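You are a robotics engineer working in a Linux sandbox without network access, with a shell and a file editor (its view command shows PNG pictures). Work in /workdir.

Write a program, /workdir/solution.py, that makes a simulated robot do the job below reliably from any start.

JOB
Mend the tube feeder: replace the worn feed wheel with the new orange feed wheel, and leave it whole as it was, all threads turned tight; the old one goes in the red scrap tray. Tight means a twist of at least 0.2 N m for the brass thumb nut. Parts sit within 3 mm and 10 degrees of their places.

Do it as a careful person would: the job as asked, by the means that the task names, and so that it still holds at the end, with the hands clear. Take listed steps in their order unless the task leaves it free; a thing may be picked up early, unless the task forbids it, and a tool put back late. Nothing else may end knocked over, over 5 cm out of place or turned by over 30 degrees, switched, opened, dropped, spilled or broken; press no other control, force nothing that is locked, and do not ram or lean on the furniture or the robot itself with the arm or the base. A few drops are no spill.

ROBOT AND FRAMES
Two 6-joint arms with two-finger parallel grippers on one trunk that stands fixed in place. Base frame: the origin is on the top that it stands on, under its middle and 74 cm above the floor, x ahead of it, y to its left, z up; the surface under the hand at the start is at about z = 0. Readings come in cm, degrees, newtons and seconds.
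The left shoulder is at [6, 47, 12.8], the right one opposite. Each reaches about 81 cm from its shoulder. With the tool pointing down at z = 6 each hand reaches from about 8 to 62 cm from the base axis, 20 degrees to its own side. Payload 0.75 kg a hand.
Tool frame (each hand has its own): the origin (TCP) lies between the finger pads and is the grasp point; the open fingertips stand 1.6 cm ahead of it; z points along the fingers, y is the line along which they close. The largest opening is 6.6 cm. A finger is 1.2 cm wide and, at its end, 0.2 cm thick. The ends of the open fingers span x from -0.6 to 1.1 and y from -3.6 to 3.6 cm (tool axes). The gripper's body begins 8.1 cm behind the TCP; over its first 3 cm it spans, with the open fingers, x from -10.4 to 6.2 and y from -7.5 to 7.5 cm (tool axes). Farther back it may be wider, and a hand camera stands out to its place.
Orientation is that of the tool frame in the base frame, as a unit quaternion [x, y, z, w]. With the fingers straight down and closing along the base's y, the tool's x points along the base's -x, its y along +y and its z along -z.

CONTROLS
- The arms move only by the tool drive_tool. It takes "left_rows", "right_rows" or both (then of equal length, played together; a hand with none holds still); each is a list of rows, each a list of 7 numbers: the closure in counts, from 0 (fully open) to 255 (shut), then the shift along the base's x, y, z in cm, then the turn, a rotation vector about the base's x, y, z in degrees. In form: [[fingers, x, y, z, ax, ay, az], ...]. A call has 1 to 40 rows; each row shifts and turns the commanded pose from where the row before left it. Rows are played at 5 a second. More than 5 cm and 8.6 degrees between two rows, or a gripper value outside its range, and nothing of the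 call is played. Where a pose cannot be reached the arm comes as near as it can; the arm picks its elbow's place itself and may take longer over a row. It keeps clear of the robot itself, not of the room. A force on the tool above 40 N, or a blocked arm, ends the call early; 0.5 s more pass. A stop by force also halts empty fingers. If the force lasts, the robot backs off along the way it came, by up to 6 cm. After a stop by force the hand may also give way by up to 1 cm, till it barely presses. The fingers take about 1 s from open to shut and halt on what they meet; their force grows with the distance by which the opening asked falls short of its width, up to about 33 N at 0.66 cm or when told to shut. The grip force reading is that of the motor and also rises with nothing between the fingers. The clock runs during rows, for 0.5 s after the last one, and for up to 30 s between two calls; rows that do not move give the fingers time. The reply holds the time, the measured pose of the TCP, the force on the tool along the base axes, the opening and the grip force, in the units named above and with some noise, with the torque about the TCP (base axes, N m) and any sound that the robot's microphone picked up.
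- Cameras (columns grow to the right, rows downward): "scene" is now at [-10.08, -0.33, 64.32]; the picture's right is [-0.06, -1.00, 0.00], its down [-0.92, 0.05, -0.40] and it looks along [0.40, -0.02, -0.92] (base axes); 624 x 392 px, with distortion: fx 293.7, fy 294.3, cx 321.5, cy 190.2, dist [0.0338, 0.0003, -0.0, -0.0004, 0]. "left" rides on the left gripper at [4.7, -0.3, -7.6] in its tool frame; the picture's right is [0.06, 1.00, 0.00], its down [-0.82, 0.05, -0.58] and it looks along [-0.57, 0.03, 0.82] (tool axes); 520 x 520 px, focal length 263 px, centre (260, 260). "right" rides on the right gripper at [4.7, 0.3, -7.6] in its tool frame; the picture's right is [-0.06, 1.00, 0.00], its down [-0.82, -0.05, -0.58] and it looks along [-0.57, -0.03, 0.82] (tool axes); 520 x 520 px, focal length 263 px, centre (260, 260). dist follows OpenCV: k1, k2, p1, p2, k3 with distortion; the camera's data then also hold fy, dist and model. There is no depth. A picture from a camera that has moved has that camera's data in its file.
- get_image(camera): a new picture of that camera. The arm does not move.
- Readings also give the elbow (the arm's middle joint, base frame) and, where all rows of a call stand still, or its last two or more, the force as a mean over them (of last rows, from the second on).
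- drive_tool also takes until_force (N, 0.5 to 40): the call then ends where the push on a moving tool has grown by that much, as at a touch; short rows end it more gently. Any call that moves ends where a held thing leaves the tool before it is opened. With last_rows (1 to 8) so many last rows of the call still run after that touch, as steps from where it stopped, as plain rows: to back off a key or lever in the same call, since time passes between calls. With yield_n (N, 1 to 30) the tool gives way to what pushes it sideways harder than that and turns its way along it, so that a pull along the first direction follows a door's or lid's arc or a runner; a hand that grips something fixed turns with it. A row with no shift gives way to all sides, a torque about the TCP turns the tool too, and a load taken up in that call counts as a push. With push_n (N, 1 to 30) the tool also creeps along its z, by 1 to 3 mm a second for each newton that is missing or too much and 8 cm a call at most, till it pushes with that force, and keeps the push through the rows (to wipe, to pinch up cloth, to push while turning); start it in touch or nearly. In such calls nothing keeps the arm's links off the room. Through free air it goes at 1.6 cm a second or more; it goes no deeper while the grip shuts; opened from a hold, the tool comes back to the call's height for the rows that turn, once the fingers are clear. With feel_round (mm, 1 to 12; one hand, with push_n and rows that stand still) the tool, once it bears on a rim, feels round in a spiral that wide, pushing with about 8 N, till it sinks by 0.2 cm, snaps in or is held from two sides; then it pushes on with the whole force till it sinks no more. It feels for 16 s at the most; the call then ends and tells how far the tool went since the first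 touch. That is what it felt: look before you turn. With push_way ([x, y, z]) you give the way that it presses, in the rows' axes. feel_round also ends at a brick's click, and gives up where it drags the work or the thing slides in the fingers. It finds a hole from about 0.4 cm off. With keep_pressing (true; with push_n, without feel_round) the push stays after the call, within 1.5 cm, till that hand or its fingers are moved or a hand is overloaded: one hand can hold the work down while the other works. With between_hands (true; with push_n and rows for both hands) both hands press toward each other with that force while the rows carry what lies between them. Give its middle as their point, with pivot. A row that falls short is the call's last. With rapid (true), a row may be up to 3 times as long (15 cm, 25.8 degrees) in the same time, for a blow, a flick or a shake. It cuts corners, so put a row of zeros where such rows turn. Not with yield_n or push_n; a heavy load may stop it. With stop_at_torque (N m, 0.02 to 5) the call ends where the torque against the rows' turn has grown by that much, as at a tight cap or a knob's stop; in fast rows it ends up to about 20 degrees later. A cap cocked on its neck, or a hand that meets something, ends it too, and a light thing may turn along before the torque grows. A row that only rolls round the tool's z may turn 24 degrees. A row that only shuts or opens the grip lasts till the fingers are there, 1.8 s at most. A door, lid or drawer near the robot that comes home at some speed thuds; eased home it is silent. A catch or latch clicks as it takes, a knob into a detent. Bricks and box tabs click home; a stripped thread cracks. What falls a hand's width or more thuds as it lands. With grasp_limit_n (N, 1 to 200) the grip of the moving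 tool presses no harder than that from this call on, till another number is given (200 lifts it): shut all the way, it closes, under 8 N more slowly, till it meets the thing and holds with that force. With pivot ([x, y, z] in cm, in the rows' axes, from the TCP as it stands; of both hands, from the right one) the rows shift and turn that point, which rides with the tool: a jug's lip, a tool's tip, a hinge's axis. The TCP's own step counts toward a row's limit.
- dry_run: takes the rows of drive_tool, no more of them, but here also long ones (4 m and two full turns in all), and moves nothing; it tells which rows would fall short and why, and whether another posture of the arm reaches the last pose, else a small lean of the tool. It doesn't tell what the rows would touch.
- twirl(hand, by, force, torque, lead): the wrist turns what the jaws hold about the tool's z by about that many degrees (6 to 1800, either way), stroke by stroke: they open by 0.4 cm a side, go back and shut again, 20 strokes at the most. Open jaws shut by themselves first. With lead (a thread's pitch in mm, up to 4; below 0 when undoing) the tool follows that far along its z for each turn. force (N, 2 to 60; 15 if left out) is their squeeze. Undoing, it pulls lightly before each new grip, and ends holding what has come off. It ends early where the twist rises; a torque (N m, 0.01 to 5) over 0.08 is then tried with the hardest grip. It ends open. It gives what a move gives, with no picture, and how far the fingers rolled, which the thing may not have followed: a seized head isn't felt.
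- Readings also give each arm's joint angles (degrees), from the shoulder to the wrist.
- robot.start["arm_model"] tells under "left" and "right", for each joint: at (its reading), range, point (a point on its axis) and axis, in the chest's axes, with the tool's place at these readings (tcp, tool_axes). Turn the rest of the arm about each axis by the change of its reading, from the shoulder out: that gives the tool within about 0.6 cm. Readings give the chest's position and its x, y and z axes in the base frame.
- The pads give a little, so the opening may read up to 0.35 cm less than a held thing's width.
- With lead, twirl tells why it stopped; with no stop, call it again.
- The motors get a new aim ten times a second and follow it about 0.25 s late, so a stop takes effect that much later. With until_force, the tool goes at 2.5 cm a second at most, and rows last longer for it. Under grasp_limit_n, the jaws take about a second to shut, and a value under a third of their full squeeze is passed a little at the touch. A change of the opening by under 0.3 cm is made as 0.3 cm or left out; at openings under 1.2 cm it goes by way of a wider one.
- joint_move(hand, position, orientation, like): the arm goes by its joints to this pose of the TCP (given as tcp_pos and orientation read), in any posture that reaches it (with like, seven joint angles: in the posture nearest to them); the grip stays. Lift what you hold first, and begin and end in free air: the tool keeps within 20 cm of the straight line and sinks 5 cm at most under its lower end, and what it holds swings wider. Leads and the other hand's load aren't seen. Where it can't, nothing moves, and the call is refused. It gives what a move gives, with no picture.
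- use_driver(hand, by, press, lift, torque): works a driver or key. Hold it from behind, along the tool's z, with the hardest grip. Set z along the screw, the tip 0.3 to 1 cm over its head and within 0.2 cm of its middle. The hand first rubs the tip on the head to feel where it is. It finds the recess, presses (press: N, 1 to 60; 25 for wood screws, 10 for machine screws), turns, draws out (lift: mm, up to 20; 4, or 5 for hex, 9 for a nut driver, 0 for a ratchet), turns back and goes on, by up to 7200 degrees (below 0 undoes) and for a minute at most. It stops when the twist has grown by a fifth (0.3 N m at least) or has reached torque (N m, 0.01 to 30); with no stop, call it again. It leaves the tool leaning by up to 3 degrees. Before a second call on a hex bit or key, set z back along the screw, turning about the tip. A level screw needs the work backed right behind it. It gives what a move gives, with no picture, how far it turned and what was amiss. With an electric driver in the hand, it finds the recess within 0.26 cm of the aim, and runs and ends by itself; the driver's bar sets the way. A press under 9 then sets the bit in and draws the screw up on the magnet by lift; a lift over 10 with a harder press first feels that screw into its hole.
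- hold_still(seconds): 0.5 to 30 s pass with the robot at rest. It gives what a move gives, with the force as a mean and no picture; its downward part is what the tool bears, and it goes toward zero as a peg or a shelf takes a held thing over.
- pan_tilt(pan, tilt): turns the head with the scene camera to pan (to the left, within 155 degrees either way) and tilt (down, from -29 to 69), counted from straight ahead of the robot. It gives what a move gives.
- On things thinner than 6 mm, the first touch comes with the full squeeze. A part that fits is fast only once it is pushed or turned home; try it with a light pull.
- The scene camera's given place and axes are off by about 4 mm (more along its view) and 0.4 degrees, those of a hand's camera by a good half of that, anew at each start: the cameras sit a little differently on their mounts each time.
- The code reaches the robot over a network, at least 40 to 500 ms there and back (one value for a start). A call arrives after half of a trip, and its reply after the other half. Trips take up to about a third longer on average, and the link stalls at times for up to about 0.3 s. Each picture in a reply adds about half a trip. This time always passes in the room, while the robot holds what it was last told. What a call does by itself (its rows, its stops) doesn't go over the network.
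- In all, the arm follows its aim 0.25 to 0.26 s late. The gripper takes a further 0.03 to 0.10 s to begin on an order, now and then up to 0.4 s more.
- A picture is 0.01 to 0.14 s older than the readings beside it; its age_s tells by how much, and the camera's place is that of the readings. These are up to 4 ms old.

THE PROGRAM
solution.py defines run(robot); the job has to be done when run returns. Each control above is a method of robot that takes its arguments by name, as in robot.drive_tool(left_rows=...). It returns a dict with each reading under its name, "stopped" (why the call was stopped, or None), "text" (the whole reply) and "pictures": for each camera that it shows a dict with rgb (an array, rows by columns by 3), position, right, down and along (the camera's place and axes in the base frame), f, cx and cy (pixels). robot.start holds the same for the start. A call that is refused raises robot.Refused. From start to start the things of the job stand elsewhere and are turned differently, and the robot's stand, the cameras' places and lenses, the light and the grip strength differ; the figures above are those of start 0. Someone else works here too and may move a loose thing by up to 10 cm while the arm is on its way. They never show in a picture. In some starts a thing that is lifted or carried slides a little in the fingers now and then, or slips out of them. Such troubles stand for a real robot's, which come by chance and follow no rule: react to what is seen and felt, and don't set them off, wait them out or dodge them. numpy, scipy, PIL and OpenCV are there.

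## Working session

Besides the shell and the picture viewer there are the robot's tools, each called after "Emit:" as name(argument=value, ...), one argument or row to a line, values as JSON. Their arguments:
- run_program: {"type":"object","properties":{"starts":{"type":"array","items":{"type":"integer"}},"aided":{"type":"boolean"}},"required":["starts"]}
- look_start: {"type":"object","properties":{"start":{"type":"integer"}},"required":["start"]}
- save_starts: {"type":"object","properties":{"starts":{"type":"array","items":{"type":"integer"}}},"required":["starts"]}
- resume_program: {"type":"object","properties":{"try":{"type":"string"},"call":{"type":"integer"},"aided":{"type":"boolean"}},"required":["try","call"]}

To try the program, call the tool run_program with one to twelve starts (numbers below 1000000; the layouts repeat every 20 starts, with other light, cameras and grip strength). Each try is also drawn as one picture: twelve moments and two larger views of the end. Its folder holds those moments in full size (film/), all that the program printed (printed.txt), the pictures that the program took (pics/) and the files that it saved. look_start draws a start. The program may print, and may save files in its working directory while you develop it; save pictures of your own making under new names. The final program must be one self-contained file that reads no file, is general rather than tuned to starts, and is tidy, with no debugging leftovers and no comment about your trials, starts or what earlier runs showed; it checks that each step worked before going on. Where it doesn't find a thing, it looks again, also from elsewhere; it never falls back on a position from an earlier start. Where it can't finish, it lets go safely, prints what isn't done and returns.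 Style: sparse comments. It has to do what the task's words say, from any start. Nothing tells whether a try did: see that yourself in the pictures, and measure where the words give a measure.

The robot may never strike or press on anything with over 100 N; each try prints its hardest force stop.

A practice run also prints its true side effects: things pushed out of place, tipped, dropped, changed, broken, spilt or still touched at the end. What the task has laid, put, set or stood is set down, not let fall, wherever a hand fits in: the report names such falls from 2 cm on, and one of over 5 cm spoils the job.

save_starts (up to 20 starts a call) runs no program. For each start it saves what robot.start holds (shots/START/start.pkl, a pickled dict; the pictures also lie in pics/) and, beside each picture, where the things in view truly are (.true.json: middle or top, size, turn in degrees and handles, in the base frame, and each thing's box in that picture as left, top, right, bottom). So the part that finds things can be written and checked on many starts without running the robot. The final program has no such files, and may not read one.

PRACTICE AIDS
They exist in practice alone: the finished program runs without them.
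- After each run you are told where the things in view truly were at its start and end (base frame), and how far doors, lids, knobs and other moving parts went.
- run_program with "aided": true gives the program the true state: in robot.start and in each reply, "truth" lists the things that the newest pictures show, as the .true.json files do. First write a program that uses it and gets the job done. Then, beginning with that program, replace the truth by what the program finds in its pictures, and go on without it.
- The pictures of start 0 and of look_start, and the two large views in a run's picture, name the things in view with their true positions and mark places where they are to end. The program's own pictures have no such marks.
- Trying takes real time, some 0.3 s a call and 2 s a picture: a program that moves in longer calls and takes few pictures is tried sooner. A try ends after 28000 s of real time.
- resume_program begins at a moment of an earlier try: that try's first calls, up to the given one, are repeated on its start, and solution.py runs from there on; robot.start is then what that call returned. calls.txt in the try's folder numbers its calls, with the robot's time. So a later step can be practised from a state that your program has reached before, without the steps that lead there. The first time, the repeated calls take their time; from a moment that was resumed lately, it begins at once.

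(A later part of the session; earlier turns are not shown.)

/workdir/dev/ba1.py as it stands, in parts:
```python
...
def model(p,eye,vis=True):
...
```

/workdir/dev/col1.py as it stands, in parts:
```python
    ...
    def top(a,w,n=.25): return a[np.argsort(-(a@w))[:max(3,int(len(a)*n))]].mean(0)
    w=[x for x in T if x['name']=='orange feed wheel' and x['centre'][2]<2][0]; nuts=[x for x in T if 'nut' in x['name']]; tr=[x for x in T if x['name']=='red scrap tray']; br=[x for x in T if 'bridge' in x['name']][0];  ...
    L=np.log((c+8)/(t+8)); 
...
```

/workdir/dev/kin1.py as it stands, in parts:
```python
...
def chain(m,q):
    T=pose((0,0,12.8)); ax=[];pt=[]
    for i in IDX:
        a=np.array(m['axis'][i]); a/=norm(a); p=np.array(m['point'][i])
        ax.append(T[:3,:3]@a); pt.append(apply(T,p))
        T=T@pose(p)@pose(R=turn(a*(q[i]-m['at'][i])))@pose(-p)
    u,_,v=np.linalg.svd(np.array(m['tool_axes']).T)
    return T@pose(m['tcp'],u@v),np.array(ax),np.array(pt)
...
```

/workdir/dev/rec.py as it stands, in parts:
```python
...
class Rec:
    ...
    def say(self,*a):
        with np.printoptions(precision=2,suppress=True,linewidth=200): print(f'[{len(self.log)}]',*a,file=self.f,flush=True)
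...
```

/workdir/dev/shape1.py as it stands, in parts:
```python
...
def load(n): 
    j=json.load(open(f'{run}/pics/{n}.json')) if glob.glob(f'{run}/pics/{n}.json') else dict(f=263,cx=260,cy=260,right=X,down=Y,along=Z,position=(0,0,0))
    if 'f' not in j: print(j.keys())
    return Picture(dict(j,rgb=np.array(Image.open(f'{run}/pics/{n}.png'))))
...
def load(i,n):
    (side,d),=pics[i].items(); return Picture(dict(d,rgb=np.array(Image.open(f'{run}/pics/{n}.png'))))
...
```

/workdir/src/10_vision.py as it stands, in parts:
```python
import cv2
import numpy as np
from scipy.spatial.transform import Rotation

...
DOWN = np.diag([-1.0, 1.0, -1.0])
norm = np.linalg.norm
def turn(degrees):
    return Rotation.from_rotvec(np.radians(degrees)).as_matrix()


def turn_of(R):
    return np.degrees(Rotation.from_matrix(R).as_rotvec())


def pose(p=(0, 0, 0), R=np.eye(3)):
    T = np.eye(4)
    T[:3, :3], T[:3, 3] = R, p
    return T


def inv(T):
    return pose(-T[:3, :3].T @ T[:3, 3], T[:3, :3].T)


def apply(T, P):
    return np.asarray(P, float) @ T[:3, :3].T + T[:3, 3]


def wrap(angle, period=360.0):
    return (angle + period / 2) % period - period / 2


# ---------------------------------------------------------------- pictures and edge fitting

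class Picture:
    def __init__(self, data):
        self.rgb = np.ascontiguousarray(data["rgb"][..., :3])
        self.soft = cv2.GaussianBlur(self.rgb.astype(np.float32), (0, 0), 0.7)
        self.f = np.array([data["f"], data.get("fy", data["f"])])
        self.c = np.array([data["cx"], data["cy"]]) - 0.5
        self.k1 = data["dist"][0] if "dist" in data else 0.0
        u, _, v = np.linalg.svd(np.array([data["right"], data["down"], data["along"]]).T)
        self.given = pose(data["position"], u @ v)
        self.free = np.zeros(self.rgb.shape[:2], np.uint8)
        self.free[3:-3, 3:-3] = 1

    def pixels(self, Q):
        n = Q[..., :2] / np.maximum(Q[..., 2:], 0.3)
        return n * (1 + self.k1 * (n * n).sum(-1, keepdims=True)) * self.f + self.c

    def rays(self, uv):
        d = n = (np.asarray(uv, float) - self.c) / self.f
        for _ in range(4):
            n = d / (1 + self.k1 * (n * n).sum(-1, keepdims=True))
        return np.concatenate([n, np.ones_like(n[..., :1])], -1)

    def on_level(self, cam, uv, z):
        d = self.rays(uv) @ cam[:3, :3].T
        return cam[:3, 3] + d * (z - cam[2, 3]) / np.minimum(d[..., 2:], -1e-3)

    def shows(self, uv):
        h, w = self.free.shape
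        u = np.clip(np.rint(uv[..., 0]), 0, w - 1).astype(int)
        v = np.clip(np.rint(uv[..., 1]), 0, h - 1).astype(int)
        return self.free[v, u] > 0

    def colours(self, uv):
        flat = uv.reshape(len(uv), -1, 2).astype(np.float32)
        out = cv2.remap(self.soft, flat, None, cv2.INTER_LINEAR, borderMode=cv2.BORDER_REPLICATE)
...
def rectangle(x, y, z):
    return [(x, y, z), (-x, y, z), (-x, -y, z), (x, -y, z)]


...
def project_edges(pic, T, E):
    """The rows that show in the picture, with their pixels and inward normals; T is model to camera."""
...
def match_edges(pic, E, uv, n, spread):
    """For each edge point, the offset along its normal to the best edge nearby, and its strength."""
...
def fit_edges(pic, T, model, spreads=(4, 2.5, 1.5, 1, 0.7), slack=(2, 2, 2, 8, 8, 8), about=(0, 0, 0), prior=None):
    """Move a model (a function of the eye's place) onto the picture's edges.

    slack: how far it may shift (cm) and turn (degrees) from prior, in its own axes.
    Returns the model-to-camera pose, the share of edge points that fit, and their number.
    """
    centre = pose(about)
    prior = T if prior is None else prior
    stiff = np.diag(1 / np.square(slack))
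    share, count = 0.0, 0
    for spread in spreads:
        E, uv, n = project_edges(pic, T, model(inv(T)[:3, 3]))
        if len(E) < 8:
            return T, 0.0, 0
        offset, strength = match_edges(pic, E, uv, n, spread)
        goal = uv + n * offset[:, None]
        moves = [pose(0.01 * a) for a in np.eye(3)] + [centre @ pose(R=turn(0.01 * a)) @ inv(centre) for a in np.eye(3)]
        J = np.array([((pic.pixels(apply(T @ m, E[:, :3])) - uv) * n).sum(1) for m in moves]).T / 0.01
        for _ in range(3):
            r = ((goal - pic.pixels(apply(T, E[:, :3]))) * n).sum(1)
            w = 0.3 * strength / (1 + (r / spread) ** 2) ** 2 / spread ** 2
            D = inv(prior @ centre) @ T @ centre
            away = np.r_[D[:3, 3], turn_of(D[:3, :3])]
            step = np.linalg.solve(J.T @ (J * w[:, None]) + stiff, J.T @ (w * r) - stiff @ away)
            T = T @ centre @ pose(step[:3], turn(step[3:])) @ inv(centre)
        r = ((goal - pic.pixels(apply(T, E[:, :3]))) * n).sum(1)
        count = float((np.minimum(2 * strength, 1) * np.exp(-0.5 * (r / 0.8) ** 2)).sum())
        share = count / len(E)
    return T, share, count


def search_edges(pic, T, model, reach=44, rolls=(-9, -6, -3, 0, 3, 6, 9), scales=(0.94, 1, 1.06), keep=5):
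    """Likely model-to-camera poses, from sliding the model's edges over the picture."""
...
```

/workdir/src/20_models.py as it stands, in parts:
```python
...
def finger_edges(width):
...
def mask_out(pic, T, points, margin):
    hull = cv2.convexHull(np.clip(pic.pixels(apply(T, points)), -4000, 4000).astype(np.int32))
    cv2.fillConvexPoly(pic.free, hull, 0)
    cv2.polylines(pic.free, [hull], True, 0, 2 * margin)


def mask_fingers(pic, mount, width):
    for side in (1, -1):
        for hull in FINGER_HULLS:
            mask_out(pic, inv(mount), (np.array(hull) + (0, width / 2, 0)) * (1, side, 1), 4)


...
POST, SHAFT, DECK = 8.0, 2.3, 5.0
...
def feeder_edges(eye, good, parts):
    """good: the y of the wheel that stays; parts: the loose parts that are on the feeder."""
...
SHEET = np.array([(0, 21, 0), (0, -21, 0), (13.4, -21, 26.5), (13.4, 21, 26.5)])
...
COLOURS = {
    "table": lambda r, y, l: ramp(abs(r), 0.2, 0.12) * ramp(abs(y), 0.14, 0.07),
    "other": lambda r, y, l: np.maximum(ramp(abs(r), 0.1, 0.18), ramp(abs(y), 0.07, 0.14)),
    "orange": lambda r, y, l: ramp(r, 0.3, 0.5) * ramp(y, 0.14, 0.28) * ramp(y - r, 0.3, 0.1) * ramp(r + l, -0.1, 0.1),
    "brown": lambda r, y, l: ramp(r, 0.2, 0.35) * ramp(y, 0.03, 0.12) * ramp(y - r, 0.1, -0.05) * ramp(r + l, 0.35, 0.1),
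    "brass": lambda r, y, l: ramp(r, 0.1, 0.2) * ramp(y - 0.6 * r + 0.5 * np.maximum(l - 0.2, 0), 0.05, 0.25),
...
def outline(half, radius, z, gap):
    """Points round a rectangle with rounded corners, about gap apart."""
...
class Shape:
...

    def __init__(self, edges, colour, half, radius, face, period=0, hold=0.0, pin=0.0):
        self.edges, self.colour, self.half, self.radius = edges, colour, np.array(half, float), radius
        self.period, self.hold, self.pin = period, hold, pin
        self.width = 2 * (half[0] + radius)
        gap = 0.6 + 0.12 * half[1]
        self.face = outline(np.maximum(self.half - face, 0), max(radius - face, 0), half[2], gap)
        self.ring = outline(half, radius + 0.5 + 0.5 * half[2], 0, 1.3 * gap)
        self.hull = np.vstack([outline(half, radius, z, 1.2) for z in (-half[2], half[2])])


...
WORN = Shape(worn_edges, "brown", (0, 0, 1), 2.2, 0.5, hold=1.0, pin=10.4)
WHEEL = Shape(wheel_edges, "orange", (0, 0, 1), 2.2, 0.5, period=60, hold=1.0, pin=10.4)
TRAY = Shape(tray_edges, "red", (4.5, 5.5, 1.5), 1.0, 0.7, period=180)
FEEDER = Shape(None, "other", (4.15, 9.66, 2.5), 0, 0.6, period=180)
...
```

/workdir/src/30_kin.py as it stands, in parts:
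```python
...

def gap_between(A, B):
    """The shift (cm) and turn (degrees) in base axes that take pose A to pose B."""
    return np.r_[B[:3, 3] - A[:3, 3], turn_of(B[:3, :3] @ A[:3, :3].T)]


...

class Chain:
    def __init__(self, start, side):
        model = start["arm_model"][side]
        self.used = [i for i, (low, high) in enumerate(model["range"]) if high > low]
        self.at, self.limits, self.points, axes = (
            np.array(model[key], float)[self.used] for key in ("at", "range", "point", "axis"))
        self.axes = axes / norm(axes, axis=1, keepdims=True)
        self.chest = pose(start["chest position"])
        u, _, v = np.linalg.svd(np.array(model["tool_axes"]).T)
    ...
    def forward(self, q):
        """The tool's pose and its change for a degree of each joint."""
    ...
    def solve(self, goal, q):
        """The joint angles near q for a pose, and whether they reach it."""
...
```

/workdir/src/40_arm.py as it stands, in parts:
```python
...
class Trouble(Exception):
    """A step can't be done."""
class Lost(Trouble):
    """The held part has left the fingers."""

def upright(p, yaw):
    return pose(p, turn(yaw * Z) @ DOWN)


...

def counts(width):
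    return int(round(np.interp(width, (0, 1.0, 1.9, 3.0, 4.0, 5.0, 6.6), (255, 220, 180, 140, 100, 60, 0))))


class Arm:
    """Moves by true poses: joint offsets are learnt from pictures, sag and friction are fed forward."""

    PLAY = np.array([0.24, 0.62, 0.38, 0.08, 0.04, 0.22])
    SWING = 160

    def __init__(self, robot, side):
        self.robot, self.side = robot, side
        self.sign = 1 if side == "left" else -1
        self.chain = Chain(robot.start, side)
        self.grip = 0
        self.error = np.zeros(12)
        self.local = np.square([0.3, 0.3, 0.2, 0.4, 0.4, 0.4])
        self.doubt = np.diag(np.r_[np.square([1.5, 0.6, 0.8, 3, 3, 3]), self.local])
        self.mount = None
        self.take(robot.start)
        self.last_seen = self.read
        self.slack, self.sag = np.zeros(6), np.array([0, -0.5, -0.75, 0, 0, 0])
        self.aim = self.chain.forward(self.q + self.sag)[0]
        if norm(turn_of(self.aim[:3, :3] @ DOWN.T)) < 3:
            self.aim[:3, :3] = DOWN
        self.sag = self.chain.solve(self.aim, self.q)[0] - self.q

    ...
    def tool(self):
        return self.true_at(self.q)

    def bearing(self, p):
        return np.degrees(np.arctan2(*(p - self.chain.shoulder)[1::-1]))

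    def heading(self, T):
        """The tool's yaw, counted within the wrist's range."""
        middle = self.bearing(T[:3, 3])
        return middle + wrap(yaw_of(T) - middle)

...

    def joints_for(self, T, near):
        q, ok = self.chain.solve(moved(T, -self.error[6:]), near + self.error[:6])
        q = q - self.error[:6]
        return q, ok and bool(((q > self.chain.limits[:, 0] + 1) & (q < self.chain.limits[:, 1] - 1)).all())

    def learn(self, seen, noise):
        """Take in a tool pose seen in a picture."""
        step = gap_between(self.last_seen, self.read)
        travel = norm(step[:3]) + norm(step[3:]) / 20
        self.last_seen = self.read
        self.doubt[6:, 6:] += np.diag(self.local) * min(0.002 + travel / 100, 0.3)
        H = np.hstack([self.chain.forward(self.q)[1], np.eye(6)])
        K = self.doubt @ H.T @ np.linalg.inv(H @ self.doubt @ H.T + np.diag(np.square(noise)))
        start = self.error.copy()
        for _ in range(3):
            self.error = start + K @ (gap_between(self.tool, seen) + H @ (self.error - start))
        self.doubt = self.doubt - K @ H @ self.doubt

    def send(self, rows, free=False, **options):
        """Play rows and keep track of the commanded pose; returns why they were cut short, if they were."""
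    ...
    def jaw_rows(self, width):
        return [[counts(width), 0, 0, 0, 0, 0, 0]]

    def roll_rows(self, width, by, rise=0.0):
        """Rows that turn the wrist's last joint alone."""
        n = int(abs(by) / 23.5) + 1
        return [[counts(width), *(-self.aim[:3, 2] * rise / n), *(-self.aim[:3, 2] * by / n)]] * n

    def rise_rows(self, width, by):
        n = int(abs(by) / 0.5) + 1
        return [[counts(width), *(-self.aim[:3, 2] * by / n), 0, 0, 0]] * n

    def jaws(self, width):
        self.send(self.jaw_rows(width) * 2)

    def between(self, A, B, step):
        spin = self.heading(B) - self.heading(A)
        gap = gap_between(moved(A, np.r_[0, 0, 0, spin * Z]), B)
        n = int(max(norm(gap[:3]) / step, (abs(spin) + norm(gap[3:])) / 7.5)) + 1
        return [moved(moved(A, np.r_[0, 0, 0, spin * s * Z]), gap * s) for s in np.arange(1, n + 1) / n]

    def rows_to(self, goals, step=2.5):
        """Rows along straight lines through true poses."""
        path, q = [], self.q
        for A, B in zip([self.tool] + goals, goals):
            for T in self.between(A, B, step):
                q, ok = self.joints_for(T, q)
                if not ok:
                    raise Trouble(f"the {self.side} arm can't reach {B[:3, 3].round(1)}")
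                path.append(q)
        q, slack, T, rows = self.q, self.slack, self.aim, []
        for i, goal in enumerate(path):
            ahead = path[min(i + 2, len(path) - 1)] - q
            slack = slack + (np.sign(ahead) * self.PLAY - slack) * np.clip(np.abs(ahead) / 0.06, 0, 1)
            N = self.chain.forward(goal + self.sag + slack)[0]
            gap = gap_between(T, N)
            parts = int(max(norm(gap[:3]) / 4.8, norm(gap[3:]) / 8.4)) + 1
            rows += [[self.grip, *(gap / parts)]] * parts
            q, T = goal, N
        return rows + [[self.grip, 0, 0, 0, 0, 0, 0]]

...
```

```bash
cd /workdir && python3 - <<'E'
import re
p='src/10_vision.py'; s=open(p).read()
s=s.replace('''import cv2
import numpy as np
''','''"""Mends the tube feeder: nuts, bridge and spacer off, the worn wheel into the tray, the new wheel on, all back."""
from collections import namedtuple

import cv2
import numpy as np
''')
s=s.replace('''        return n * (1 + self.k1 * (n * n).sum(-1, keepdims=True)) * self.f + self.c''','''        return n * (1 + self.k1 * np.minimum((n * n).sum(-1, keepdims=True), 3)) * self.f + self.c''')
s=s.replace('''    def on_level(self, cam, uv, z):
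        d = self.rays(uv) @ cam[:3, :3].T
        return cam[:3, 3] + d * (z - cam[2, 3]) / np.minimum(d[..., 2:], -1e-3)

''','')
s=s.replace('''class Picture:''','''Fit = namedtuple("Fit", "pose share count doubt")


class Picture:''')
s=s.replace('''    Returns the model-to-camera pose, the share of edge points that fit, and their number.''','''    Returns the model-to-camera pose, the share of edge points that fit, their number and the pose's covariance.''')
s=s.replace('''    share, count = 0.0, 0
    for spread in spreads:
        E, uv, n = project_edges(pic, T, model(inv(T)[:3, 3]))
        if len(E) < 8:
            return T, 0.0, 0
''','''    moves = [pose(0.01 * a) for a in np.eye(3)] + [centre @ pose(R=turn(0.01 * a)) @ inv(centre) for a in np.eye(3)]
    for spread in spreads:
        E, uv, n = project_edges(pic, T, model(inv(T)[:3, 3]))
        if len(E) < 8:
            return Fit(T, 0.0, 0.0, np.linalg.inv(stiff))
''')
s=s.replace('''        moves = [pose(0.01 * a) for a in np.eye(3)] + [centre @ pose(R=turn(0.01 * a)) @ inv(centre) for a in np.eye(3)]
        J =''','''        J =''')
s=s.replace('''            step = np.linalg.solve(J.T @ (J * w[:, None]) + stiff, J.T @ (w * r) - stiff @ away)
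''','''            doubt = np.linalg.inv(J.T @ (J * w[:, None]) + stiff)
            step = doubt @ (J.T @ (w * r) - stiff @ away)
''')
s=s.replace('''        r = ((goal - pic.pixels(apply(T, E[:, :3]))) * n).sum(1)
        count = float((np.minimum(2 * strength, 1) * np.exp(-0.5 * (r / 0.8) ** 2)).sum())
        share = count / len(E)
    return T, share, count
''','''    r = ((goal - pic.pixels(apply(T, E[:, :3]))) * n).sum(1)
    count = float((np.minimum(2 * strength, 1) * np.exp(-0.5 * (r / 0.8) ** 2)).sum())
    return Fit(T, count / len(E), count, doubt)


def best_of(fits):
    return max(fits, key=lambda fit: fit.count)
''')
s=s.replace('''def wrap(angle, period=360.0):
    return (angle + period / 2) % period - period / 2
''','''def wrap(angle, period=360.0):
    return (angle + period / 2) % period - period / 2


def yaw_of(T):
    return np.degrees(np.arctan2(-T[0, 1], T[1, 1]))


def tilt_of(T):
    return np.degrees(np.arccos(min(abs(T[2, 2]), 1.0)))


def spun(T, degrees):
    return T @ pose(R=turn(degrees * Z))


def raised(T, by):
    return pose(by * Z) @ T


def level(T, z=None):
    """The nearest upright pose."""
    return pose((*T[:2, 3], T[2, 3] if z is None else z), turn(yaw_of(T) * Z))


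def upright(p, yaw):
    """The pose of a tool that points straight down."""
    return pose(p, turn(yaw * Z) @ DOWN)


def gap_between(A, B):
    """The shift (cm) and turn (degrees) in base axes that take pose A to pose B."""
    return np.r_[B[:3, 3] - A[:3, 3], turn_of(B[:3, :3] @ A[:3, :3].T)]


def moved(T, gap):
    return pose(T[:3, 3] + gap[:3], turn(gap[3:]) @ T[:3, :3])


def apart(A, B):
    return norm(A[:2, 3] - B[:2, 3])
''')
open(p,'w').write(s)

p='src/20_models.py'; s=open(p).read()
s=s.replace('''    hull = cv2.convexHull(np.clip(pic.pixels(apply(T, points)), -4000, 4000).astype(np.int32))
''','''    Q = apply(T, points)
    a, b = Q[Q[:, 2] > 1][:, None], Q[Q[:, 2] <= 1]
    if not len(a):
        return
    cuts = a + (b - a) * (a[..., 2:] - 1) / (a[..., 2:] - b[:, 2:])
    hull = cv2.convexHull(np.rint(pic.pixels(np.vstack([a[:, 0], cuts.reshape(-1, 3)]))).astype(np.int32))
''')
open(p,'w').write(s)

p='src/30_kin.py'; s=open(p).read()
s=s[:s.index('def gap_between')]+s[s.index('class Chain'):]
open(p,'w').write(s)
E
cat > src/25_find.py <<'E'


# ---------------------------------------------------------------- finding things on the table

BENCH = (-4, 52), (-48, 48)


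def grid(xs, ys, step, z):
    x, y = np.meshgrid(np.arange(*xs, step), np.arange(*ys, step))
    return np.c_[x.ravel(), y.ravel(), np.full(x.size, z)]


class View:
    """A picture with the camera's best known pose, and its colours against the table's."""

    def __init__(self, pic, cam):
        self.pic, self.cam = pic, cam
        logs = np.log(pic.soft + 8)
        tones = np.dstack([logs[..., 0] - logs[..., 1], logs[..., 1] - logs[..., 2], logs[..., 1]])
        samples, seen = self.sample(tones, grid(*BENCH, 1.0, 0))
        samples = samples[seen]
        teal = samples[samples[:, 0] < np.percentile(samples[:, 0], 20) + 0.08] if len(samples) else tones[0]
        self.tones = np.moveaxis(tones - np.median(teal, 0), 2, 0)
        self.maps = {}

    def sample(self, image, P):
        Q = apply(inv(self.cam), P)
        uv = self.pic.pixels(Q)
        u, v = (np.clip(np.rint(uv[..., i]), 0, image.shape[1 - i] - 1).astype(int) for i in (0, 1))
        return image[v, u], (self.pic.free[v, u] > 0) & (Q[..., 2] > 2)

    def mean(self, colour, P, unseen=0.0, least=0.35):
        """How well each row of points suits a colour; rows that hardly show get unseen."""
        if colour not in self.maps:
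            self.maps[colour] = COLOURS[colour](*self.tones)
        values, seen = self.sample(self.maps[colour], P)
        return np.where(seen.mean(-1) > least, (values * seen).sum(-1) / np.maximum(seen.sum(-1), 1), unseen)

    def hide(self, points, margin=1):
        mask_out(self.pic, inv(self.cam), points, margin)

    def scan(self, shape, places, keep=3):
        """The likeliest poses of an upright thing among these places, as (score, pose)."""
        inner = shape.face if shape.half[1] == 0 else shape.face[::4] * (0.5, 0.1, 1)
        places = places[self.mean(shape.colour, places[:, None] + inner) > 0.3]
        yaws = np.arange(0, 180, 5.0) if shape.half[1] else [0.0]
        scores = np.zeros((len(places), len(yaws)))
        for k, yaw in enumerate(yaws):
            face, ring = (places[:, None] + points @ turn(yaw * Z).T for points in (shape.face, shape.ring))
            scores[:, k] = self.mean(shape.colour, face) * self.mean("table", ring, 0.5)
        found = []
        while len(found) < keep and scores.size and scores.max() > 0.2:
            i, k = np.unravel_index(scores.argmax(), scores.shape)
            near = norm(places - places[i], axis=1) < shape.width * 0.7
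            peak = near & (scores[:, k] > scores[i, k] - 0.04)
            found.append((scores[i, k], pose(places[peak].mean(0), turn(yaws[k] * Z))))
            scores[near] = 0
        return found

    def fit(self, edges, T, slack, spreads=(4, 2.5, 1.5, 1, 0.7), about=(0, 0, 0)):
        fit = fit_edges(self.pic, inv(self.cam) @ T, edges, spreads, slack, about)
        return fit._replace(pose=self.cam @ fit.pose)

    def find(self, shape, last=None, radius=100):
        """The pose of a thing that stands on the table within radius of its last pose, or None."""
        places = grid(*BENCH, 0.6 if shape.half[1] else 0.3, shape.half[2])
        if last is not None:
            places = places[norm(places[:, :2] - last[:2, 3], axis=1) < radius]
        best, found = 0.0, None
        for score, T in self.scan(shape, places):
            px = self.pic.f[0] / norm(T[:3, 3] - self.cam[:3, 3])
            spreads = [s for s in (7, 4, 2.5, 1.5, 1, 0.7) if s < 0.42 * px]
            fit = best_of(self.fit(shape.edges, spun(T, yaw), (0.7, 0.7, 0.25, 1, 1, 10), spreads) for yaw in shape.tries)
            say("  find", shape.colour, round(score, 2), round(fit.share, 2), int(fit.count), fit.pose[:3, 3], round(yaw_of(fit.pose), 1))
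            if score > 0.35 and fit.share > 0.4 and score * fit.share > best:
                best, found = score * fit.share, level(fit.pose)
        if found is None or last is None:
            return found
        change = yaw_of(found) - yaw_of(last)
        return spun(found, (wrap(change, shape.period) if shape.period else 0) - change)

    def leaflet(self):
        up = SHEET[3] - SHEET[0]
        inside = np.array([(0, y, 0) + s * up for y in (-20, -10, 0, 10, 20) for s in (0.03, 0.3, 0.6)])
        outside = np.array([(-1.5, y, 0) for y in np.linspace(-20, 20, 9)] + [(1, y, 2) for y in (-22.5, -22.5, 22.5, 22.5)])
        places, found = grid((10, 75), (-45, 45), 1.0, 0), []
        for yaw in range(-45, 46, 3):
            a, b = (places[:, None] + points @ turn(yaw * Z).T for points in (inside, outside))
            scores = self.mean("pale", a) * self.mean("table", b)
            found.append((scores.max(), pose(places[scores.argmax()], turn(yaw * Z))))
        found = [T for score, T in sorted(found, key=lambda x: -x[0])[:12] if score > 0.4]
        if not found:
            return None
        return level(best_of(self.fit(leaflet_edges, T, (1.5, 1.5, 0.2, 0.5, 0.5, 3)) for T in found).pose, 0)
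E
python3 - <<'E'
p='/workdir/src/20_models.py'; s=open(p).read()
s=s.replace('''face, period=0, hold=0.0, pin=0.0):''','''face, period=0, hold=0.0, pin=0.0, tries=(0,)):''')
s=s.replace('''        self.period, self.hold, self.pin = period, hold, pin
''','''        self.period, self.hold, self.pin, self.tries = period, hold, pin, tries
''')
s=s.replace('period=60, hold=1.0, pin=10.4)','period=60, hold=1.0, pin=10.4, tries=(0, 20, 40))')
s=s.replace('1.0, 0.7, period=180)','1.0, 0.7, period=180, tries=(0, 90))')
open(p,'w').write(s)

p='/workdir/src/40_arm.py'; s=open(p).read()
s=s[:s.index('def upright')]+s[s.index('def counts'):]
s=s.replace("    SWING = 160\n","    REACH = 59.8\n")
s=s.replace('''    def joints_for(''','''    def stretch(self, T):
        return norm(apply(T, (0, 0, -20)) - self.chain.shoulder)

    def within(self, T):
        """The pose, drawn toward the shoulder as far as it needs to be reached."""
        way = (self.chain.shoulder - T[:3, 3]) * (1, 1, 0)
        while self.stretch(T) > self.REACH:
            T = pose(0.2 * way / norm(way)) @ T
        return T

    def joints_for(''')
s=s.replace('''        """Take in a tool pose seen in a picture."""''','''        """Take in a tool pose seen in a picture, with its covariance."""''')
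s=s.replace("H @ self.doubt @ H.T + np.diag(np.square(noise)))","H @ self.doubt @ H.T + noise)")
s=s[:s.index('    def rows_to')]+'''    def commands(self, goals, step):
        """The poses to ask for, so as to go along straight lines through true poses; None where out of reach."""
        path, q = [], self.q
        for A, B in zip([self.tool, *goals], goals):
            for T in self.between(A, B, step):
                q, ok = self.joints_for(T, q)
                if not ok:
                    return None
                path.append(q)
            path.append(q)
        q, slack, poses = self.q, self.slack, []
        for i, goal in enumerate(path):
            ahead = path[min(i + 2, len(path) - 1)] - q
            slack = slack + (np.sign(ahead) * self.PLAY - slack) * np.clip(np.abs(ahead) / 0.06, 0, 1)
            poses.append(self.chain.forward(goal + self.sag + slack)[0])
            q = goal
        return poses

    def can(self, *goals):
        poses = self.commands(goals, 4)
        if poses is None:
            return False
        poses = poses[::-(len(poses) // 40 + 1)][::-1]
        rows = [[self.grip, *map(float, gap_between(A, B))] for A, B in zip([self.aim] + poses, poses)]
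        try:
            return "every row is in reach" in self.robot.dry_run(**{self.side + "_rows": rows})["text"]
        except self.robot.Refused:
            return False

    def glide(self, *goals, step=2.5, free=True):
        poses = self.commands(goals, step)
        if poses is None:
            raise Trouble(f"the {self.side} arm can't reach {goals[-1][:3, 3].round(1)}")
        rows = []
        for A, B in zip([self.aim] + poses, poses):
            gap = gap_between(A, B)
            parts = int(max(norm(gap[:3]) / 4.8, norm(gap[3:]) / 8.4)) + 1
            rows += [[self.grip, *(gap / parts)]] * parts
        stopped = self.send(rows, free)
        if stopped:
            raise Trouble(f"the {self.side} arm was stopped: {stopped}")

    def settle(self, goal, near=0.06, height=0.15, tries=6, free=True):
        for _ in range(tries):
            gap = gap_between(self.tool, goal)
            if norm(gap[:2]) < near and abs(gap[2]) < height and norm(gap[3:]) < 0.8:
                return
            self.glide(raised(goal, -gap[2]) if abs(gap[2]) < 0.7 * height else goal, step=0.8, free=free)

    def lower(self, goal, beyond=0.5, step=0.4, force=7):
        """Go down toward goal till the tool bears on something; returns how far over the goal it rests."""
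        asked = self.tool[2, 3] - goal[2, 3]
        while asked > -beyond:
            asked = max(asked - step, -beyond)
            self.glide(raised(goal, asked), step=0.3, free=False)
            left = self.tool[2, 3] - goal[2, 3]
            say("  lower", round(asked, 2), round(left, 2), self.push, gap_between(goal, self.tool)[:2])
            if left - asked > 0.6 or left - asked > 0.25 and self.push > force:
                break
        return self.tool[2, 3] - goal[2, 3]

    def relax(self):
        self.glide(self.tool, free=False)

    def picture(self):
        pic = Picture(self.robot.get_image(camera=self.side)["pictures"][self.side])
        if self.mount is None:
            given = inv(self.read) @ pic.given
            fit = fit_edges(pic, inv(given), lambda eye: finger_edges(self.width), (8, 5, 3, 2, 1, 0.7),
                            (0.2, 0.2, 0.25, 0.15, 0.15, 0.15), given[:3, 3])
            say("mount", self.side, round(fit.share, 2), gap_between(given, inv(fit.pose)))
            if fit.share < 0.5:
                raise Trouble(f"the {self.side} camera doesn't show the fingers clearly")
            self.mount = inv(fit.pose)
        mask_fingers(pic, self.mount, self.width)
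        return pic
'''
open(p,'w').write(s)
E
cat > src/50_room.py <<'E'


# ---------------------------------------------------------------- room to move

class Block:
    """A prism with rounded corners that stands on the table; it may lean toward its x (cm a cm)."""

    def __init__(self, T, half, radius, top, lean=0.0):
        T = level(T, 0)
        a = np.radians(np.arange(0, 360, 30))
        n = np.c_[np.cos(a), np.sin(a)]
        planes = np.vstack([np.c_[n, -lean * n[:, 0], -np.abs(n) @ half[:2] - radius], (0, 0, 1, -top)])
        self.planes = planes / norm(planes[:, :3], axis=1, keepdims=True) @ inv(T)
        foot = np.c_[np.sign(n + 1e-6) * half[:2] + radius * n, 0 * a]
        self.hull = apply(T, np.vstack([foot, foot + (lean * top, 0, top)]))


def clearance(points, blocks):
    """The least distance from each set of points to the blocks."""
    each = [(points @ block.planes[:, :3].T + block.planes[:, 3]).max(-1).min(-1) for block in blocks]
    return np.min(each, 0)


def hand_points(width):
    """Points over the gripper, in the tool's axes."""
    points = []
    for h in (-1.6, -0.6, 0.5, 1.7, 3, 4.5, 6, 7.5):
        near, far, thick = (np.interp(h, (-1.6, 4.5), ends) for ends in ((-0.1, -2.8), (0.9, 2.6), (0.25, 2.8)))
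        points += [(x, side * (width / 2 + y), -h) for side in (1, -1) for y in (0, thick)
                   for x in np.linspace(near, far, 2 if h < 0 else 4)]
    for xs, ys, hs in (((-3, 2.5), (-7.5, 7.5), (8, 10.3)), ((4, 6.2), (-1.2, 1.2), (7.5, 9.5)),
                       ((-10.6, -4), (-2.2, 2.2), (9.5, 14)), ((-4, 4), (-4, 4), (15, 23))):
        xs, ys = (np.linspace(a, b, int((b - a) / 2.6) + 2) for a, b in (xs, ys))
        points += [(x, y, -h) for x in xs for y in ys for h in hs]
    return np.array(points)


def robot_blocks(arms):
    blocks = [Block(pose(), (0, 0), radius, top) for radius, top in ((5.1, 4), (4.7, 6.5), (3.2, 10.3))]
    blocks.append(Block(pose(2.5 * X), (0, 0), 1.7, 55, -0.24))
    for arm in arms:
        T = pose(arm.chain.shoulder)
        blocks += [Block(T, (0, 0), 11, 2.5), Block(T, (0, 0), 8.5, 18), Block(pose(-14 * X) @ T, (8, 6), 0, 7)]
    return blocks


def feeder_blocks(T, good):
    sizes = [(0, 0, (4.5, 11.8), 0, 1.3), (0, 0, (4.15, 9.66), 0, DECK), (7.5, -4.5, (3.5, 2.1), 0, 4.5),
             (0, good, (0, 0), 2.2, 7.6), (0, good, (0, 0), 1.0, 9.2)]
    for s in (1, -1):
        sizes += [(3.5 * s, 0, (0.6, 0.45), 0, 7.0), (0, POST * s, (0, 0), 0.8, 11.2), (0, SHAFT * s, (0, 0), 0.5, 10.4)]
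    return [Block(T @ pose((x, y, 0)), *size) for x, y, *size in sizes]


class Part:
    """where: feeder, table, tray, hand or lost; place: its pose when it lies; held: its pose in the tool's axes."""

    def __init__(self, name, shape, home=None, where="feeder"):
        self.name, self.shape, self.home, self.where = name, shape, home, where
        self.place = self.held = None
        self.handled = False

    def block(self):
        return Block(self.place, self.shape.half, self.shape.radius, self.place[2, 3] + self.shape.half[2])
E
```

```text
(no output)
```

```bash
cd /workdir && python3 - <<'E'
p='/workdir/src/40_arm.py'; s=open(p).read()
s=s.replace('''        self.mount = None
''','''        self.mount = self.part = None
        self.rest = upright((20, 35 * self.sign, 26), 0)
''')
s=s.replace('''    def relax(self):
        self.glide(self.tool, free=False)
''','''    def relax(self):
        self.glide(self.tool, free=False)

    def comes_up(self):
        """Pull lightly on what the fingers hold, and go back if it stays."""
        start, asked = self.tool[2, 3], 0.0
        for by in [0.8] + [0.3] * 8:
            self.send(self.rise_rows(0, by) + self.jaw_rows(0))
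            asked += by
            say("  pull", round(asked, 2), round(self.tool[2, 3] - start, 2), self.push, self.width)
            if self.tool[2, 3] - start > 0.55:
                return True
            if self.push < -16:
                break
        self.send(self.rise_rows(0, -min(asked, 1.2)))
        return False

    def grips(self, part):
        return abs(self.width - part.shape.width + 0.1) < 0.4
''')
open(p,'w').write(s)
p='/workdir/src/10_vision.py'; s=open(p).read()
s=s.replace("from collections import namedtuple\n","from collections import namedtuple\nfrom functools import lru_cache\n")
open(p,'w').write(s)
p='/workdir/src/50_room.py'; s=open(p).read()
s=s.replace("def hand_points","@lru_cache\ndef hand_points")
open(p,'w').write(s)
E
cat > src/60_bench.py <<'E'


# ---------------------------------------------------------------- what is where

class Bench:
    """Keeps the places of the feeder, its parts and the things round it."""

    MIDDLE = np.array([0, 0, 6.0])

    def __init__(self, robot):
        self.robot = robot
        self.arms = [Arm(robot, side) for side in ("left", "right")]
        self.feeder = self.good = self.leaflet = self.view = None
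        self.head = pose()
        self.tray = Part("scrap tray", TRAY, where="lost")
        self.parts = []

    def home(self, part):
        return self.feeder @ pose(part.home)

    def blocks(self, *without):
        blocks = robot_blocks(self.arms) + feeder_blocks(self.feeder, self.good)
        if self.leaflet is not None:
            blocks.append(Block(self.leaflet @ pose(9.5 * X), (9.7, 22), 0, 26.7, 0.506))
        return blocks + [p.block() for p in self.parts + [self.tray] if p not in without and p.where not in ("hand", "lost")]

    def feeder_model(self, eye):
        return feeder_edges(eye, self.good, [p for p in self.parts if p.where == "feeder"])

    def scene(self):
        pic = Picture(self.robot.get_image(camera="scene")["pictures"]["scene"])
        return View(pic, pic.given @ self.head)

    def find_feeder(self):
        view = self.scene()
        starts = [spun(level(T, 0), flip) for _, T in view.scan(FEEDER, grid((5, 45), (-25, 25), 0.7, 2.5)) for flip in (0, 180)]
        fits = [view.fit(lambda eye: feeder_edges(eye, good, whole_feeder(good)), T, (1.5, 1.5, 0.6, 0.5, 0.5, 5), about=self.MIDDLE)
                for T in starts for good in (-SHAFT, SHAFT)]
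        if not fits or best_of(fits).share < 0.6:
            return False
        seen = best_of(fits).pose
        self.feeder = level(seen, 0)
        view.cam = self.feeder @ inv(seen) @ view.cam
        self.head = inv(view.pic.given) @ view.cam
        near = np.sign(apply(inv(self.feeder), view.cam[:3, 3])[0])
        rim = np.array([(near * 2.2 * np.cos(a), 2.2 * np.sin(a), z) for a in np.linspace(-0.6, 0.6, 5) for z in (6.2, 6.7, 7.2)])
        orange = [view.sample(view.tones[0] + view.tones[2], apply(self.feeder, rim + y * Y))[0].mean() for y in (-SHAFT, SHAFT)]
        self.good = (-SHAFT, SHAFT)[int(np.argmax(orange))]
        say("feeder", round(best_of(fits).share, 2), self.feeder[:3, 3], round(yaw_of(self.feeder), 1), np.array(orange), self.good)
        self.parts = whole_feeder(self.good)
        for part in self.parts:
            part.place = self.home(part)
        self.parts.append(Part("new wheel", WHEEL, self.parts[-1].home, "lost"))
        return True

    def take_stock(self):
        """Find the loose things in the scene picture."""
        view = self.view = self.scene()
        for block in robot_blocks(self.arms) + feeder_blocks(self.feeder, self.good):
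            view.hide(block.hull)
        for part in self.parts:
            if part.where in ("feeder", "pin"):
                view.hide(apply(part.place, part.shape.hull))
        fit = None if self.leaflet is None else view.fit(leaflet_edges, self.leaflet, (0.5, 0.5, 0.2, 0.5, 0.5, 1))
        if fit is None or fit.share < 0.5:
            found = view.leaflet()
            self.leaflet = self.leaflet if found is None else found
            say("leaflet", fit and round(fit.share, 2), found is not None and (found[:3, 3], round(yaw_of(found))))
        if self.leaflet is not None:
            view.hide(apply(self.leaflet, SHEET))
        missing = [p for p in [self.tray] + self.parts if p.where in ("table", "lost")]
        for radius in (1.5, 13, 100):
            for part in list(missing):
                found = view.find(part.shape, part.place, radius)
                if found is not None:
                    say("stock", part.name, radius, found[:3, 3], round(yaw_of(found)))
                    part.place, part.where = level(found, part.shape.half[2]), "table"
                    view.hide(apply(part.place, part.shape.hull))
                    missing.remove(part)
        for part in missing:
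            say("stock", part.name, "MISSING")
            part.where = "lost"

    def look(self, arm, wide=False):
        """A picture from the hand: finds the held part in the fingers, and the hand's own pose from the feeder."""
        pic = arm.picture()
        if arm.part:
            self.find_held(arm, pic)
            mask_out(pic, inv(arm.mount) @ arm.part.held, arm.part.shape.hull, 3)
        guess = inv(arm.tool @ arm.mount) @ self.feeder
        fit = fit_edges(pic, guess, self.feeder_model, about=self.MIDDLE)
        if wide:
            fit = best_of([fit] + [fit_edges(pic, T, self.feeder_model, about=self.MIDDLE)
                                   for T in search_edges(pic, guess, self.feeder_model, keep=3)])
        seen = self.feeder @ inv(arm.mount @ fit.pose)
        gap = gap_between(arm.tool, seen)
        sure = fit.share > 0.6 and fit.count > 40 and (wide or norm(gap[:3]) < 1 and norm(gap[3:]) < 3)
        say("look", arm.side, sure, round(fit.share, 2), int(fit.count), gap, "at", seen[:3, 3] - self.feeder[:3, 3], round(arm.yaw), TRUTH())
        if sure:
            R = self.feeder[:3, :3]
            lever = np.cross(R.T, seen[:3, 3] - apply(self.feeder, self.MIDDLE)).T
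            G = np.block([[R, np.radians(lever)], [0 * R, R]])
            arm.learn(seen, 2 * G @ fit.doubt @ G.T + np.diag(np.square([0.035, 0.035, 0.035, 0.18, 0.18, 0.13])))
        return View(pic, arm.tool @ arm.mount), sure

    def track(self, arm):
        for wide in (False, True):
            view, sure = self.look(arm, wide)
            if sure:
                return view
        raise Trouble(f"the {arm.side} camera doesn't show the feeder clearly")

    def find_held(self, arm, pic):
        part = arm.part
        if not arm.grips(part):
            raise Lost(f"the {part.name} isn't between the fingers")

        def fit_from(held):
            return fit_edges(pic, inv(arm.mount) @ held, part.shape.edges, (6, 4, 2.5, 1.5, 1, 0.7), (0.4, 0.4, 0.4, 4, 4, 8))

        fit = fit_from(part.held)
        if fit.share < 0.5:
            slides = [pose((x, 0, z)) @ pose(part.held[:3, 3], turn(tip * Y) @ part.held[:3, :3])
                      for x, z, tip in ((0.6, 0, 0), (-0.6, 0, 0), (0, 0.6, 0), (0, -0.6, 0), (0, 0, 12), (0, 0, -12))]
            fit = best_of([fit] + [fit_from(held) for held in slides])
        held = arm.mount @ fit.pose
        say("held", part.name, round(fit.share, 2), int(fit.count), held[:3, 3], "change", gap_between(part.held, held), arm.width)
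        if fit.share > 0.3:
            part.held = held

    def spot(self, arm, part):
        """Find a part, or the tray, with the hand's camera."""
        if part.where in ("feeder", "pin"):
            fit = self.track(arm).fit(part.shape.edges, part.place, (0.2, 0.2, 0.3, 1, 1, 3))
            say("spot", part.name, round(fit.share, 2), int(fit.count), gap_between(self.home(part), fit.pose))
            if part.where == "pin" and fit.share > 0.35:
                part.place = level(fit.pose)
            return
        view = self.look(arm)[0]
        for block in feeder_blocks(self.feeder, self.good):
            view.hide(block.hull)
        for other in self.parts:
            if other is not part and other.where in ("table", "feeder", "pin"):
                view.hide(apply(other.place, other.shape.hull))
        for radius in (1.5, 12):
            found = view.find(part.shape, part.place, radius)
            if found is not None:
                say("spot", part.name, found[:3, 3], gap_between(part.place, found))
                part.place = found
                return
        raise Trouble(f"the {part.name} isn't where it was seen")
E
cat >> src/50_room.py <<'E'


def whole_feeder(good):
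    """The parts in the order in which they come off."""
    return [Part("left thumb nut", NUT, (0, POST, 11.3)), Part("right thumb nut", NUT, (0, -POST, 11.3)),
            Part("bridge", BRIDGE, (0, 0, 9.8)), Part("spacer", SPACER, (0, -good, 8.4)), Part("worn wheel", WORN, (0, -good, 6.6))]
E
cat > src/65_plan.py <<'E'


# ---------------------------------------------------------------- choosing grasps, spots and ways

def entry(part):
    """How far over its home the part meets its pin."""
    return part.shape.pin + part.shape.half[2] - part.home[2]


def headroom(part, where):
    return {"table": 4.5, "tray": 6.0}.get(where) or entry(part) + 1.0


def opening(part):
    return round(part.shape.width + 1.5, 1)


def grasps(shape):
    """Ways to hold an upright part, as its pose in the tool's axes; a leaning tool reaches farther."""
    ahead, leans = (0, (0,)) if shape is NUT else (0.25, (0, 10, 20))
    return [pose((ahead, 0, shape.hold + 0.01 * lean), (turn(yaw * Z) @ turn(-lean * Y) @ DOWN).T)
            for lean in leans for yaw in ((90, 270) if shape is BRIDGE else range(0, 360, 15))]


class Planner(Bench):
    RELAY = 25

    def effort(self, arm, part, tool, where, blocks):
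        """How awkward it is to hold the part with the tool there; infinite where it can't be done."""
        stretch = arm.stretch(raised(tool, headroom(part, where)))
        twist = abs(arm.heading(tool) - arm.bearing(tool[:3, 3]))
        if stretch > arm.REACH or twist > 150:
            return np.inf
        room = clearance(apply(tool, hand_points(opening(part))), blocks)
        if room < 0.3:
            return np.inf
        if part.shape is NUT and where != "table":
            twist += 2 * abs(wrap(yaw_of(tool) - yaw_of(self.feeder), 180))
        return 3 * max(2 - room, 0) ** 2 + (max(stretch - 52, 0) / 4) ** 2 + (twist / 100) ** 2 + tilt_of(tool) / 8

    def placings(self, arm, part, held, place, where, blocks):
        """The turns in which the part may be put in that place, as (effort, its pose), the best first."""
        step = part.shape.period if where == "feeder" or part.shape is BRIDGE else 0
        options = []
        for yaw in range(0, 360, step or 15):
            T = spun(place, yaw)
            end_for_end = 4 if part.shape is BRIDGE and where == "feeder" and yaw else 0
            options.append((self.effort(arm, part, T @ inv(held), where, blocks) + end_for_end, T))
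        return sorted((option for option in options if option[0] < np.inf), key=lambda option: option[0])

    def destination(self, part, where):
        if where == "tray":
            return level(self.tray.place, 0.4 + part.shape.half[2]), where, self.blocks(part, self.tray)
        return self.home(part), where, self.blocks(part)

    def onward(self, part, where):
        """For each arm and grasp, the effort of putting the part where it belongs."""
        if where == "table":
            return {(arm, k): 0 for arm in self.arms for k in range(len(grasps(part.shape)))}
        goal = self.destination(part, where)
        return {(arm, k): min([self.RELAY] + [effort for effort, _ in self.placings(arm, part, held, *goal)])
                for arm in self.arms for k, held in enumerate(grasps(part.shape))}

    def picks(self, part, place, where, onward, blocks):
        options = [(self.effort(arm, part, place @ inv(held), where, blocks) + onward[arm, k], arm, held)
                   for arm in self.arms for k, held in enumerate(grasps(part.shape))]
        return sorted((option for option in options if option[0] < np.inf), key=lambda option: option[0])

    def reaches(self, arm, tool):
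        return arm.can(*(arm.within(raised(T, max(17 - T[2, 3], 0))) for T in (arm.tool, tool)), tool)

    def choose_grasp(self, part, where):
        options = self.picks(part, part.place, part.where, self.onward(part, where), self.blocks(part))
        for effort, arm, held in options[:40]:
            if self.reaches(arm, part.place @ inv(held)):
                say("grasp", part.name, arm.side, round(effort, 1), "yaw", round(arm.heading(part.place @ inv(held))), "lean", round(tilt_of(held)))
                return arm, held
        raise Trouble(f"no hand gets at the {part.name}")

    def choose_placing(self, arm, part, where):
        for _, T in self.placings(arm, part, part.held, *self.destination(part, where))[:6]:
            if self.reaches(arm, raised(T, headroom(part, where)) @ inv(part.held)):
                return T
        return None

    def bare_spots(self, part, blocks):
        """Poses on the open table, as (how cramped it is, pose)."""
        shape, spots = part.shape, []
        places = grid((2, 46), (-40, 40.1), 2.0, shape.half[2])
        for yaw in range(0, 180, 15) if shape is BRIDGE else (0,):
            rim, near, far = (places[:, None] + outline(shape.half, shape.radius + r, -shape.half[2], 1.5) @ turn(yaw * Z).T
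                              for r in (0, 1.5, 6))
            room = clearance(rim, blocks)
            bare = np.minimum(self.view.mean("table", rim, least=0.9), self.view.mean("table", near, least=0.6))
            good = (room > 2) & (bare > 0.85) & (self.view.mean("table", far, 1.0) > 0.75)
            spots += [(0.6 * max(5.5 - r, 0), pose(p, turn(yaw * Z))) for p, r in zip(places[good], room[good])]
        return spots

    def choose_spot(self, arm, part, then):
        """Where to lay the held part, so that a hand can take it on to where it is wanted then."""
        blocks = self.blocks(part) + [Block(self.feeder, (1.4, 9.5), 0, 12.3)]
        onward = self.onward(part, then)
        users = {arm, min(onward, key=onward.get)[0]} if then != "table" else {arm}
        spots = []
        for effort, T in self.bare_spots(part, blocks):
            spans = [norm(T[:2, 3] - user.chain.shoulder[:2]) for user in users]
            effort += apart(T, arm.tool) / 8 + sum((max(span - 50, 28 - span, 0) / 4) ** 2 for span in spans)
            spots.append((effort, T))
        options = []
        for effort, T in sorted(spots, key=lambda spot: spot[0])[:150]:
            placings = self.placings(arm, part, part.held, T, "table", blocks)
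            picks = self.picks(part, T, "table", onward, blocks) if placings and then != "table" else [(0,)]
            if placings and picks:
                options += [(effort + more + picks[0][0], S) for more, S in placings[:2]]
            if sum(option[0] < self.RELAY for option in options) >= 24:
                break
        for effort, T in sorted(options, key=lambda option: option[0]):
            if self.reaches(arm, T @ inv(part.held)):
                say("lay spot", part.name, round(effort, 1), T[:3, 3], "yaw", round(arm.heading(T @ inv(part.held))))
                return T
        raise Trouble(f"there is no room on the table for the {part.name}")

    def travel(self, arm, goal):
        """Go to goal along the lowest way that keeps clear of everything."""
        points, blocks, start = hand_points(round(arm.width, 1)), self.blocks(), arm.tool
        if arm.part:
            points = np.vstack([points, apply(arm.part.held, arm.part.shape.hull)])

        def room(A, B):
            return clearance(np.vstack([apply(T, points) for T in [A] + arm.between(A, B, 1.5)]), blocks)

        least = [min(room(T, T), 1.5) - 0.15 for T in (start, goal)]
        for hub in (None, (20, 22 * arm.sign), (14, 16 * arm.sign), (26, 32 * arm.sign)):
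            for z in max(start[2, 3], goal[2, 3]) + np.array([0, 1, 2, 3, 5, 7, 9, 11, 14, 18]):
                up, over = (arm.within(raised(T, min(z, 30) - T[2, 3])) for T in (start, goal))
                way = [up, *(pose((*hub, up[2, 3]), T[:3, :3]) for T in (up, over) if hub), over]
                if (room(start, up) > least[0] and room(over, goal) > least[1]
                        and all(room(A, B) > 1.5 for A, B in zip(way, way[1:])) and arm.can(*way, goal)):
                    say("travel", arm.side, goal[:3, 3], round(arm.heading(goal)), "via", hub, round(z, 1))
                    return arm.glide(*way, goal)
        raise Trouble(f"the {arm.side} arm finds no clear way")

    def park(self, *arms):
        for arm in arms:
            if norm(gap_between(arm.tool, arm.rest)[:3]) > 3:
                self.travel(arm, arm.rest)
E
cat > src/70_job.py <<'E'


# ---------------------------------------------------------------- the job

PITCH, STROKE, NUT_GAP = 0.125, 150, 4.0
NUDGES = [(0, 0), (0, 0), (0.15, 0), (-0.15, 0), (0, 0.15), (0, -0.15)]


class Job(Planner):
    def get_ready(self):
        for arm in self.arms:
            arm.glide(raised(arm.rest, max(arm.tool[2, 3] - arm.rest[2, 3], 1)), arm.rest)
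        for pan, tilt in ((0, 63), (0, 52), (25, 60), (-25, 60)):
            self.robot.pan_tilt(pan=pan, tilt=tilt)
            if self.find_feeder():
                break
        else:
            raise Trouble("the feeder isn't to be seen")
        self.take_stock()
        for arm in self.arms:
            self.gauge(arm)
            self.park(arm)

    def gauge(self, arm):
        """Learn from the feeder how the arm's readings are off."""
        sure = 0
        for y, z, yaw in ((5, 19, 0), (4, 17, -50), (7, 21, 20), (2, 18, -90), (5, 23, 0)):
            try:
                if arm.mount is None:
                    arm.picture()
                self.travel(arm, arm.within(upright(self.feeder[:3, 3] + (0, y * arm.sign, z), yaw * arm.sign)))
                sure += self.look(arm, wide=True)[1]
            except Trouble:
                say("gauge trouble")
                arm.glide(pose(-3 * X) @ spun(arm.rest, yaw + 40))
            if sure == 2:
                return
        raise Trouble(f"the {arm.side} camera doesn't show the feeder clearly")

    def mend(self):
        self.get_ready()
        *upper, worn, new = self.parts
        for part in upper:
            self.bring(part, "table")
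        self.bring(worn, "tray")
        for part in [new] + upper[::-1]:
            self.bring(part, "feeder")
        self.park(*self.arms)

    def bring(self, part, where):
        troubled = False
        for _ in range(12):
            if part.where == where:
                return
            say("==== bring", part.name, part.where, "->", where, CLOCK())
            try:
                if troubled:
                    self.back_off()
                self.park(*self.arms)
                self.take_stock()
                arm = next((arm for arm in self.arms if arm.part), None)
                if arm:
                    self.lay(arm, part, where)
                else:
                    self.put(self.fetch(part, where), part, where)
                troubled = False
            except Trouble as trouble:
                print(f"Trying the {part.name} again: {trouble}")
                say("TROUBLE", trouble, TRUTH())
                troubled = True
        if part.where != where:
            raise Trouble(f"the {part.name} didn't get to its place")

    def back_off(self):
        """Get the hands clear after a step that failed."""
        for arm in self.arms:
            part = arm.part
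            if part and not arm.grips(part):
                part.place, part.where, arm.part = level(arm.tool @ part.held), "lost", None
            elif part:
                over = gap_between(self.home(part), arm.tool @ part.held)
                if norm(over[:2]) < 1.5 and over[2] < entry(part):
                    if arm.comes_up():
                        arm.glide(arm.within(raised(arm.tool, entry(part) - over[2] + 0.5)), step=0.5, free=False)
                    else:
                        self.let_go(arm, "pin")
            if not arm.part and arm.grip > 250:
                arm.jaws(min(arm.width + 1.5, 6.6))

    # ------------------------------------------------------------ taking

    def fetch(self, part, where):
        if part.where == "lost":
            self.search(part)
        if where == "tray" and self.tray.where == "lost":
            self.search(self.tray)
        for _ in range(4):
            arm, held = self.choose_grasp(part, where)
            self.park(*(other for other in self.arms if other is not arm))
            arm.jaws(opening(part))
            height, before = headroom(part, part.where), part.place
            self.travel(arm, raised(part.place, height) @ inv(held))
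            self.spot(arm, part)
            if apart(before, part.place) < 1 and abs(wrap(yaw_of(before) - yaw_of(part.place))) < 10:
                break
        else:
            raise Trouble(f"the {part.name} doesn't stay put")
        before = part.place
        for over in (height - 1 if height > 3 else height, 0):
            arm.settle(raised(part.place, over) @ inv(held), 0.15, 0.2)
            self.spot(arm, part)
            if apart(before, part.place) > 1:
                raise Trouble(f"the {part.name} has moved")
        if part.shape is NUT and part.where != "table":
            self.unscrew(arm, part)
        else:
            arm.settle(part.place @ inv(held), 0.08)
            held = inv(arm.tool) @ part.place
            held[1, 3] = 0
            arm.jaws(0)
            if not arm.grips(part):
                raise Trouble(f"the fingers missed the {part.name}")
        part.held, part.where, part.handled, arm.part = held, "hand", True, part
        arm.glide(raised(part.place, max(height - part.place[2, 3] + before[2, 3], 1.5)) @ inv(held) if part.shape is not NUT
                  else arm.within(raised(arm.tool, height - 0.7)), step=0.6, free=False)
        self.look(arm)
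        return arm

    def unscrew(self, arm, part):
        middle, part.where = arm.bearing(part.place[:3, 3]), "pin"
        for _ in range(16):
            arm.send(arm.jaw_rows(NUT_GAP) + arm.roll_rows(NUT_GAP, middle - STROKE - arm.yaw))
            arm.settle(upright(part.place[:3, 3] + NUT.hold * Z, arm.yaw), 0.15, 0.2)
            by = middle + STROKE - arm.yaw
            stopped = arm.send(arm.jaw_rows(0) + arm.roll_rows(0, by, PITCH * by / 360))
            say("undo", arm.tool[:3, 3] - self.home(part)[:3, 3], arm.width, arm.twist)
            if stopped or not arm.grips(part):
                raise Trouble(f"the {part.name} doesn't turn")
            if arm.comes_up():
                return
            part.place = raised(part.place, PITCH * by / 360)
        raise Trouble(f"the {part.name} doesn't come off")

    def search(self, part):
        raise Trouble(f"the {part.name} isn't to be seen")

    # ------------------------------------------------------------ putting

    def put(self, arm, part, where):
        askew = part.shape is NUT and (norm(part.held[:2, 3]) > 0.25 or tilt_of(part.held) > 5)
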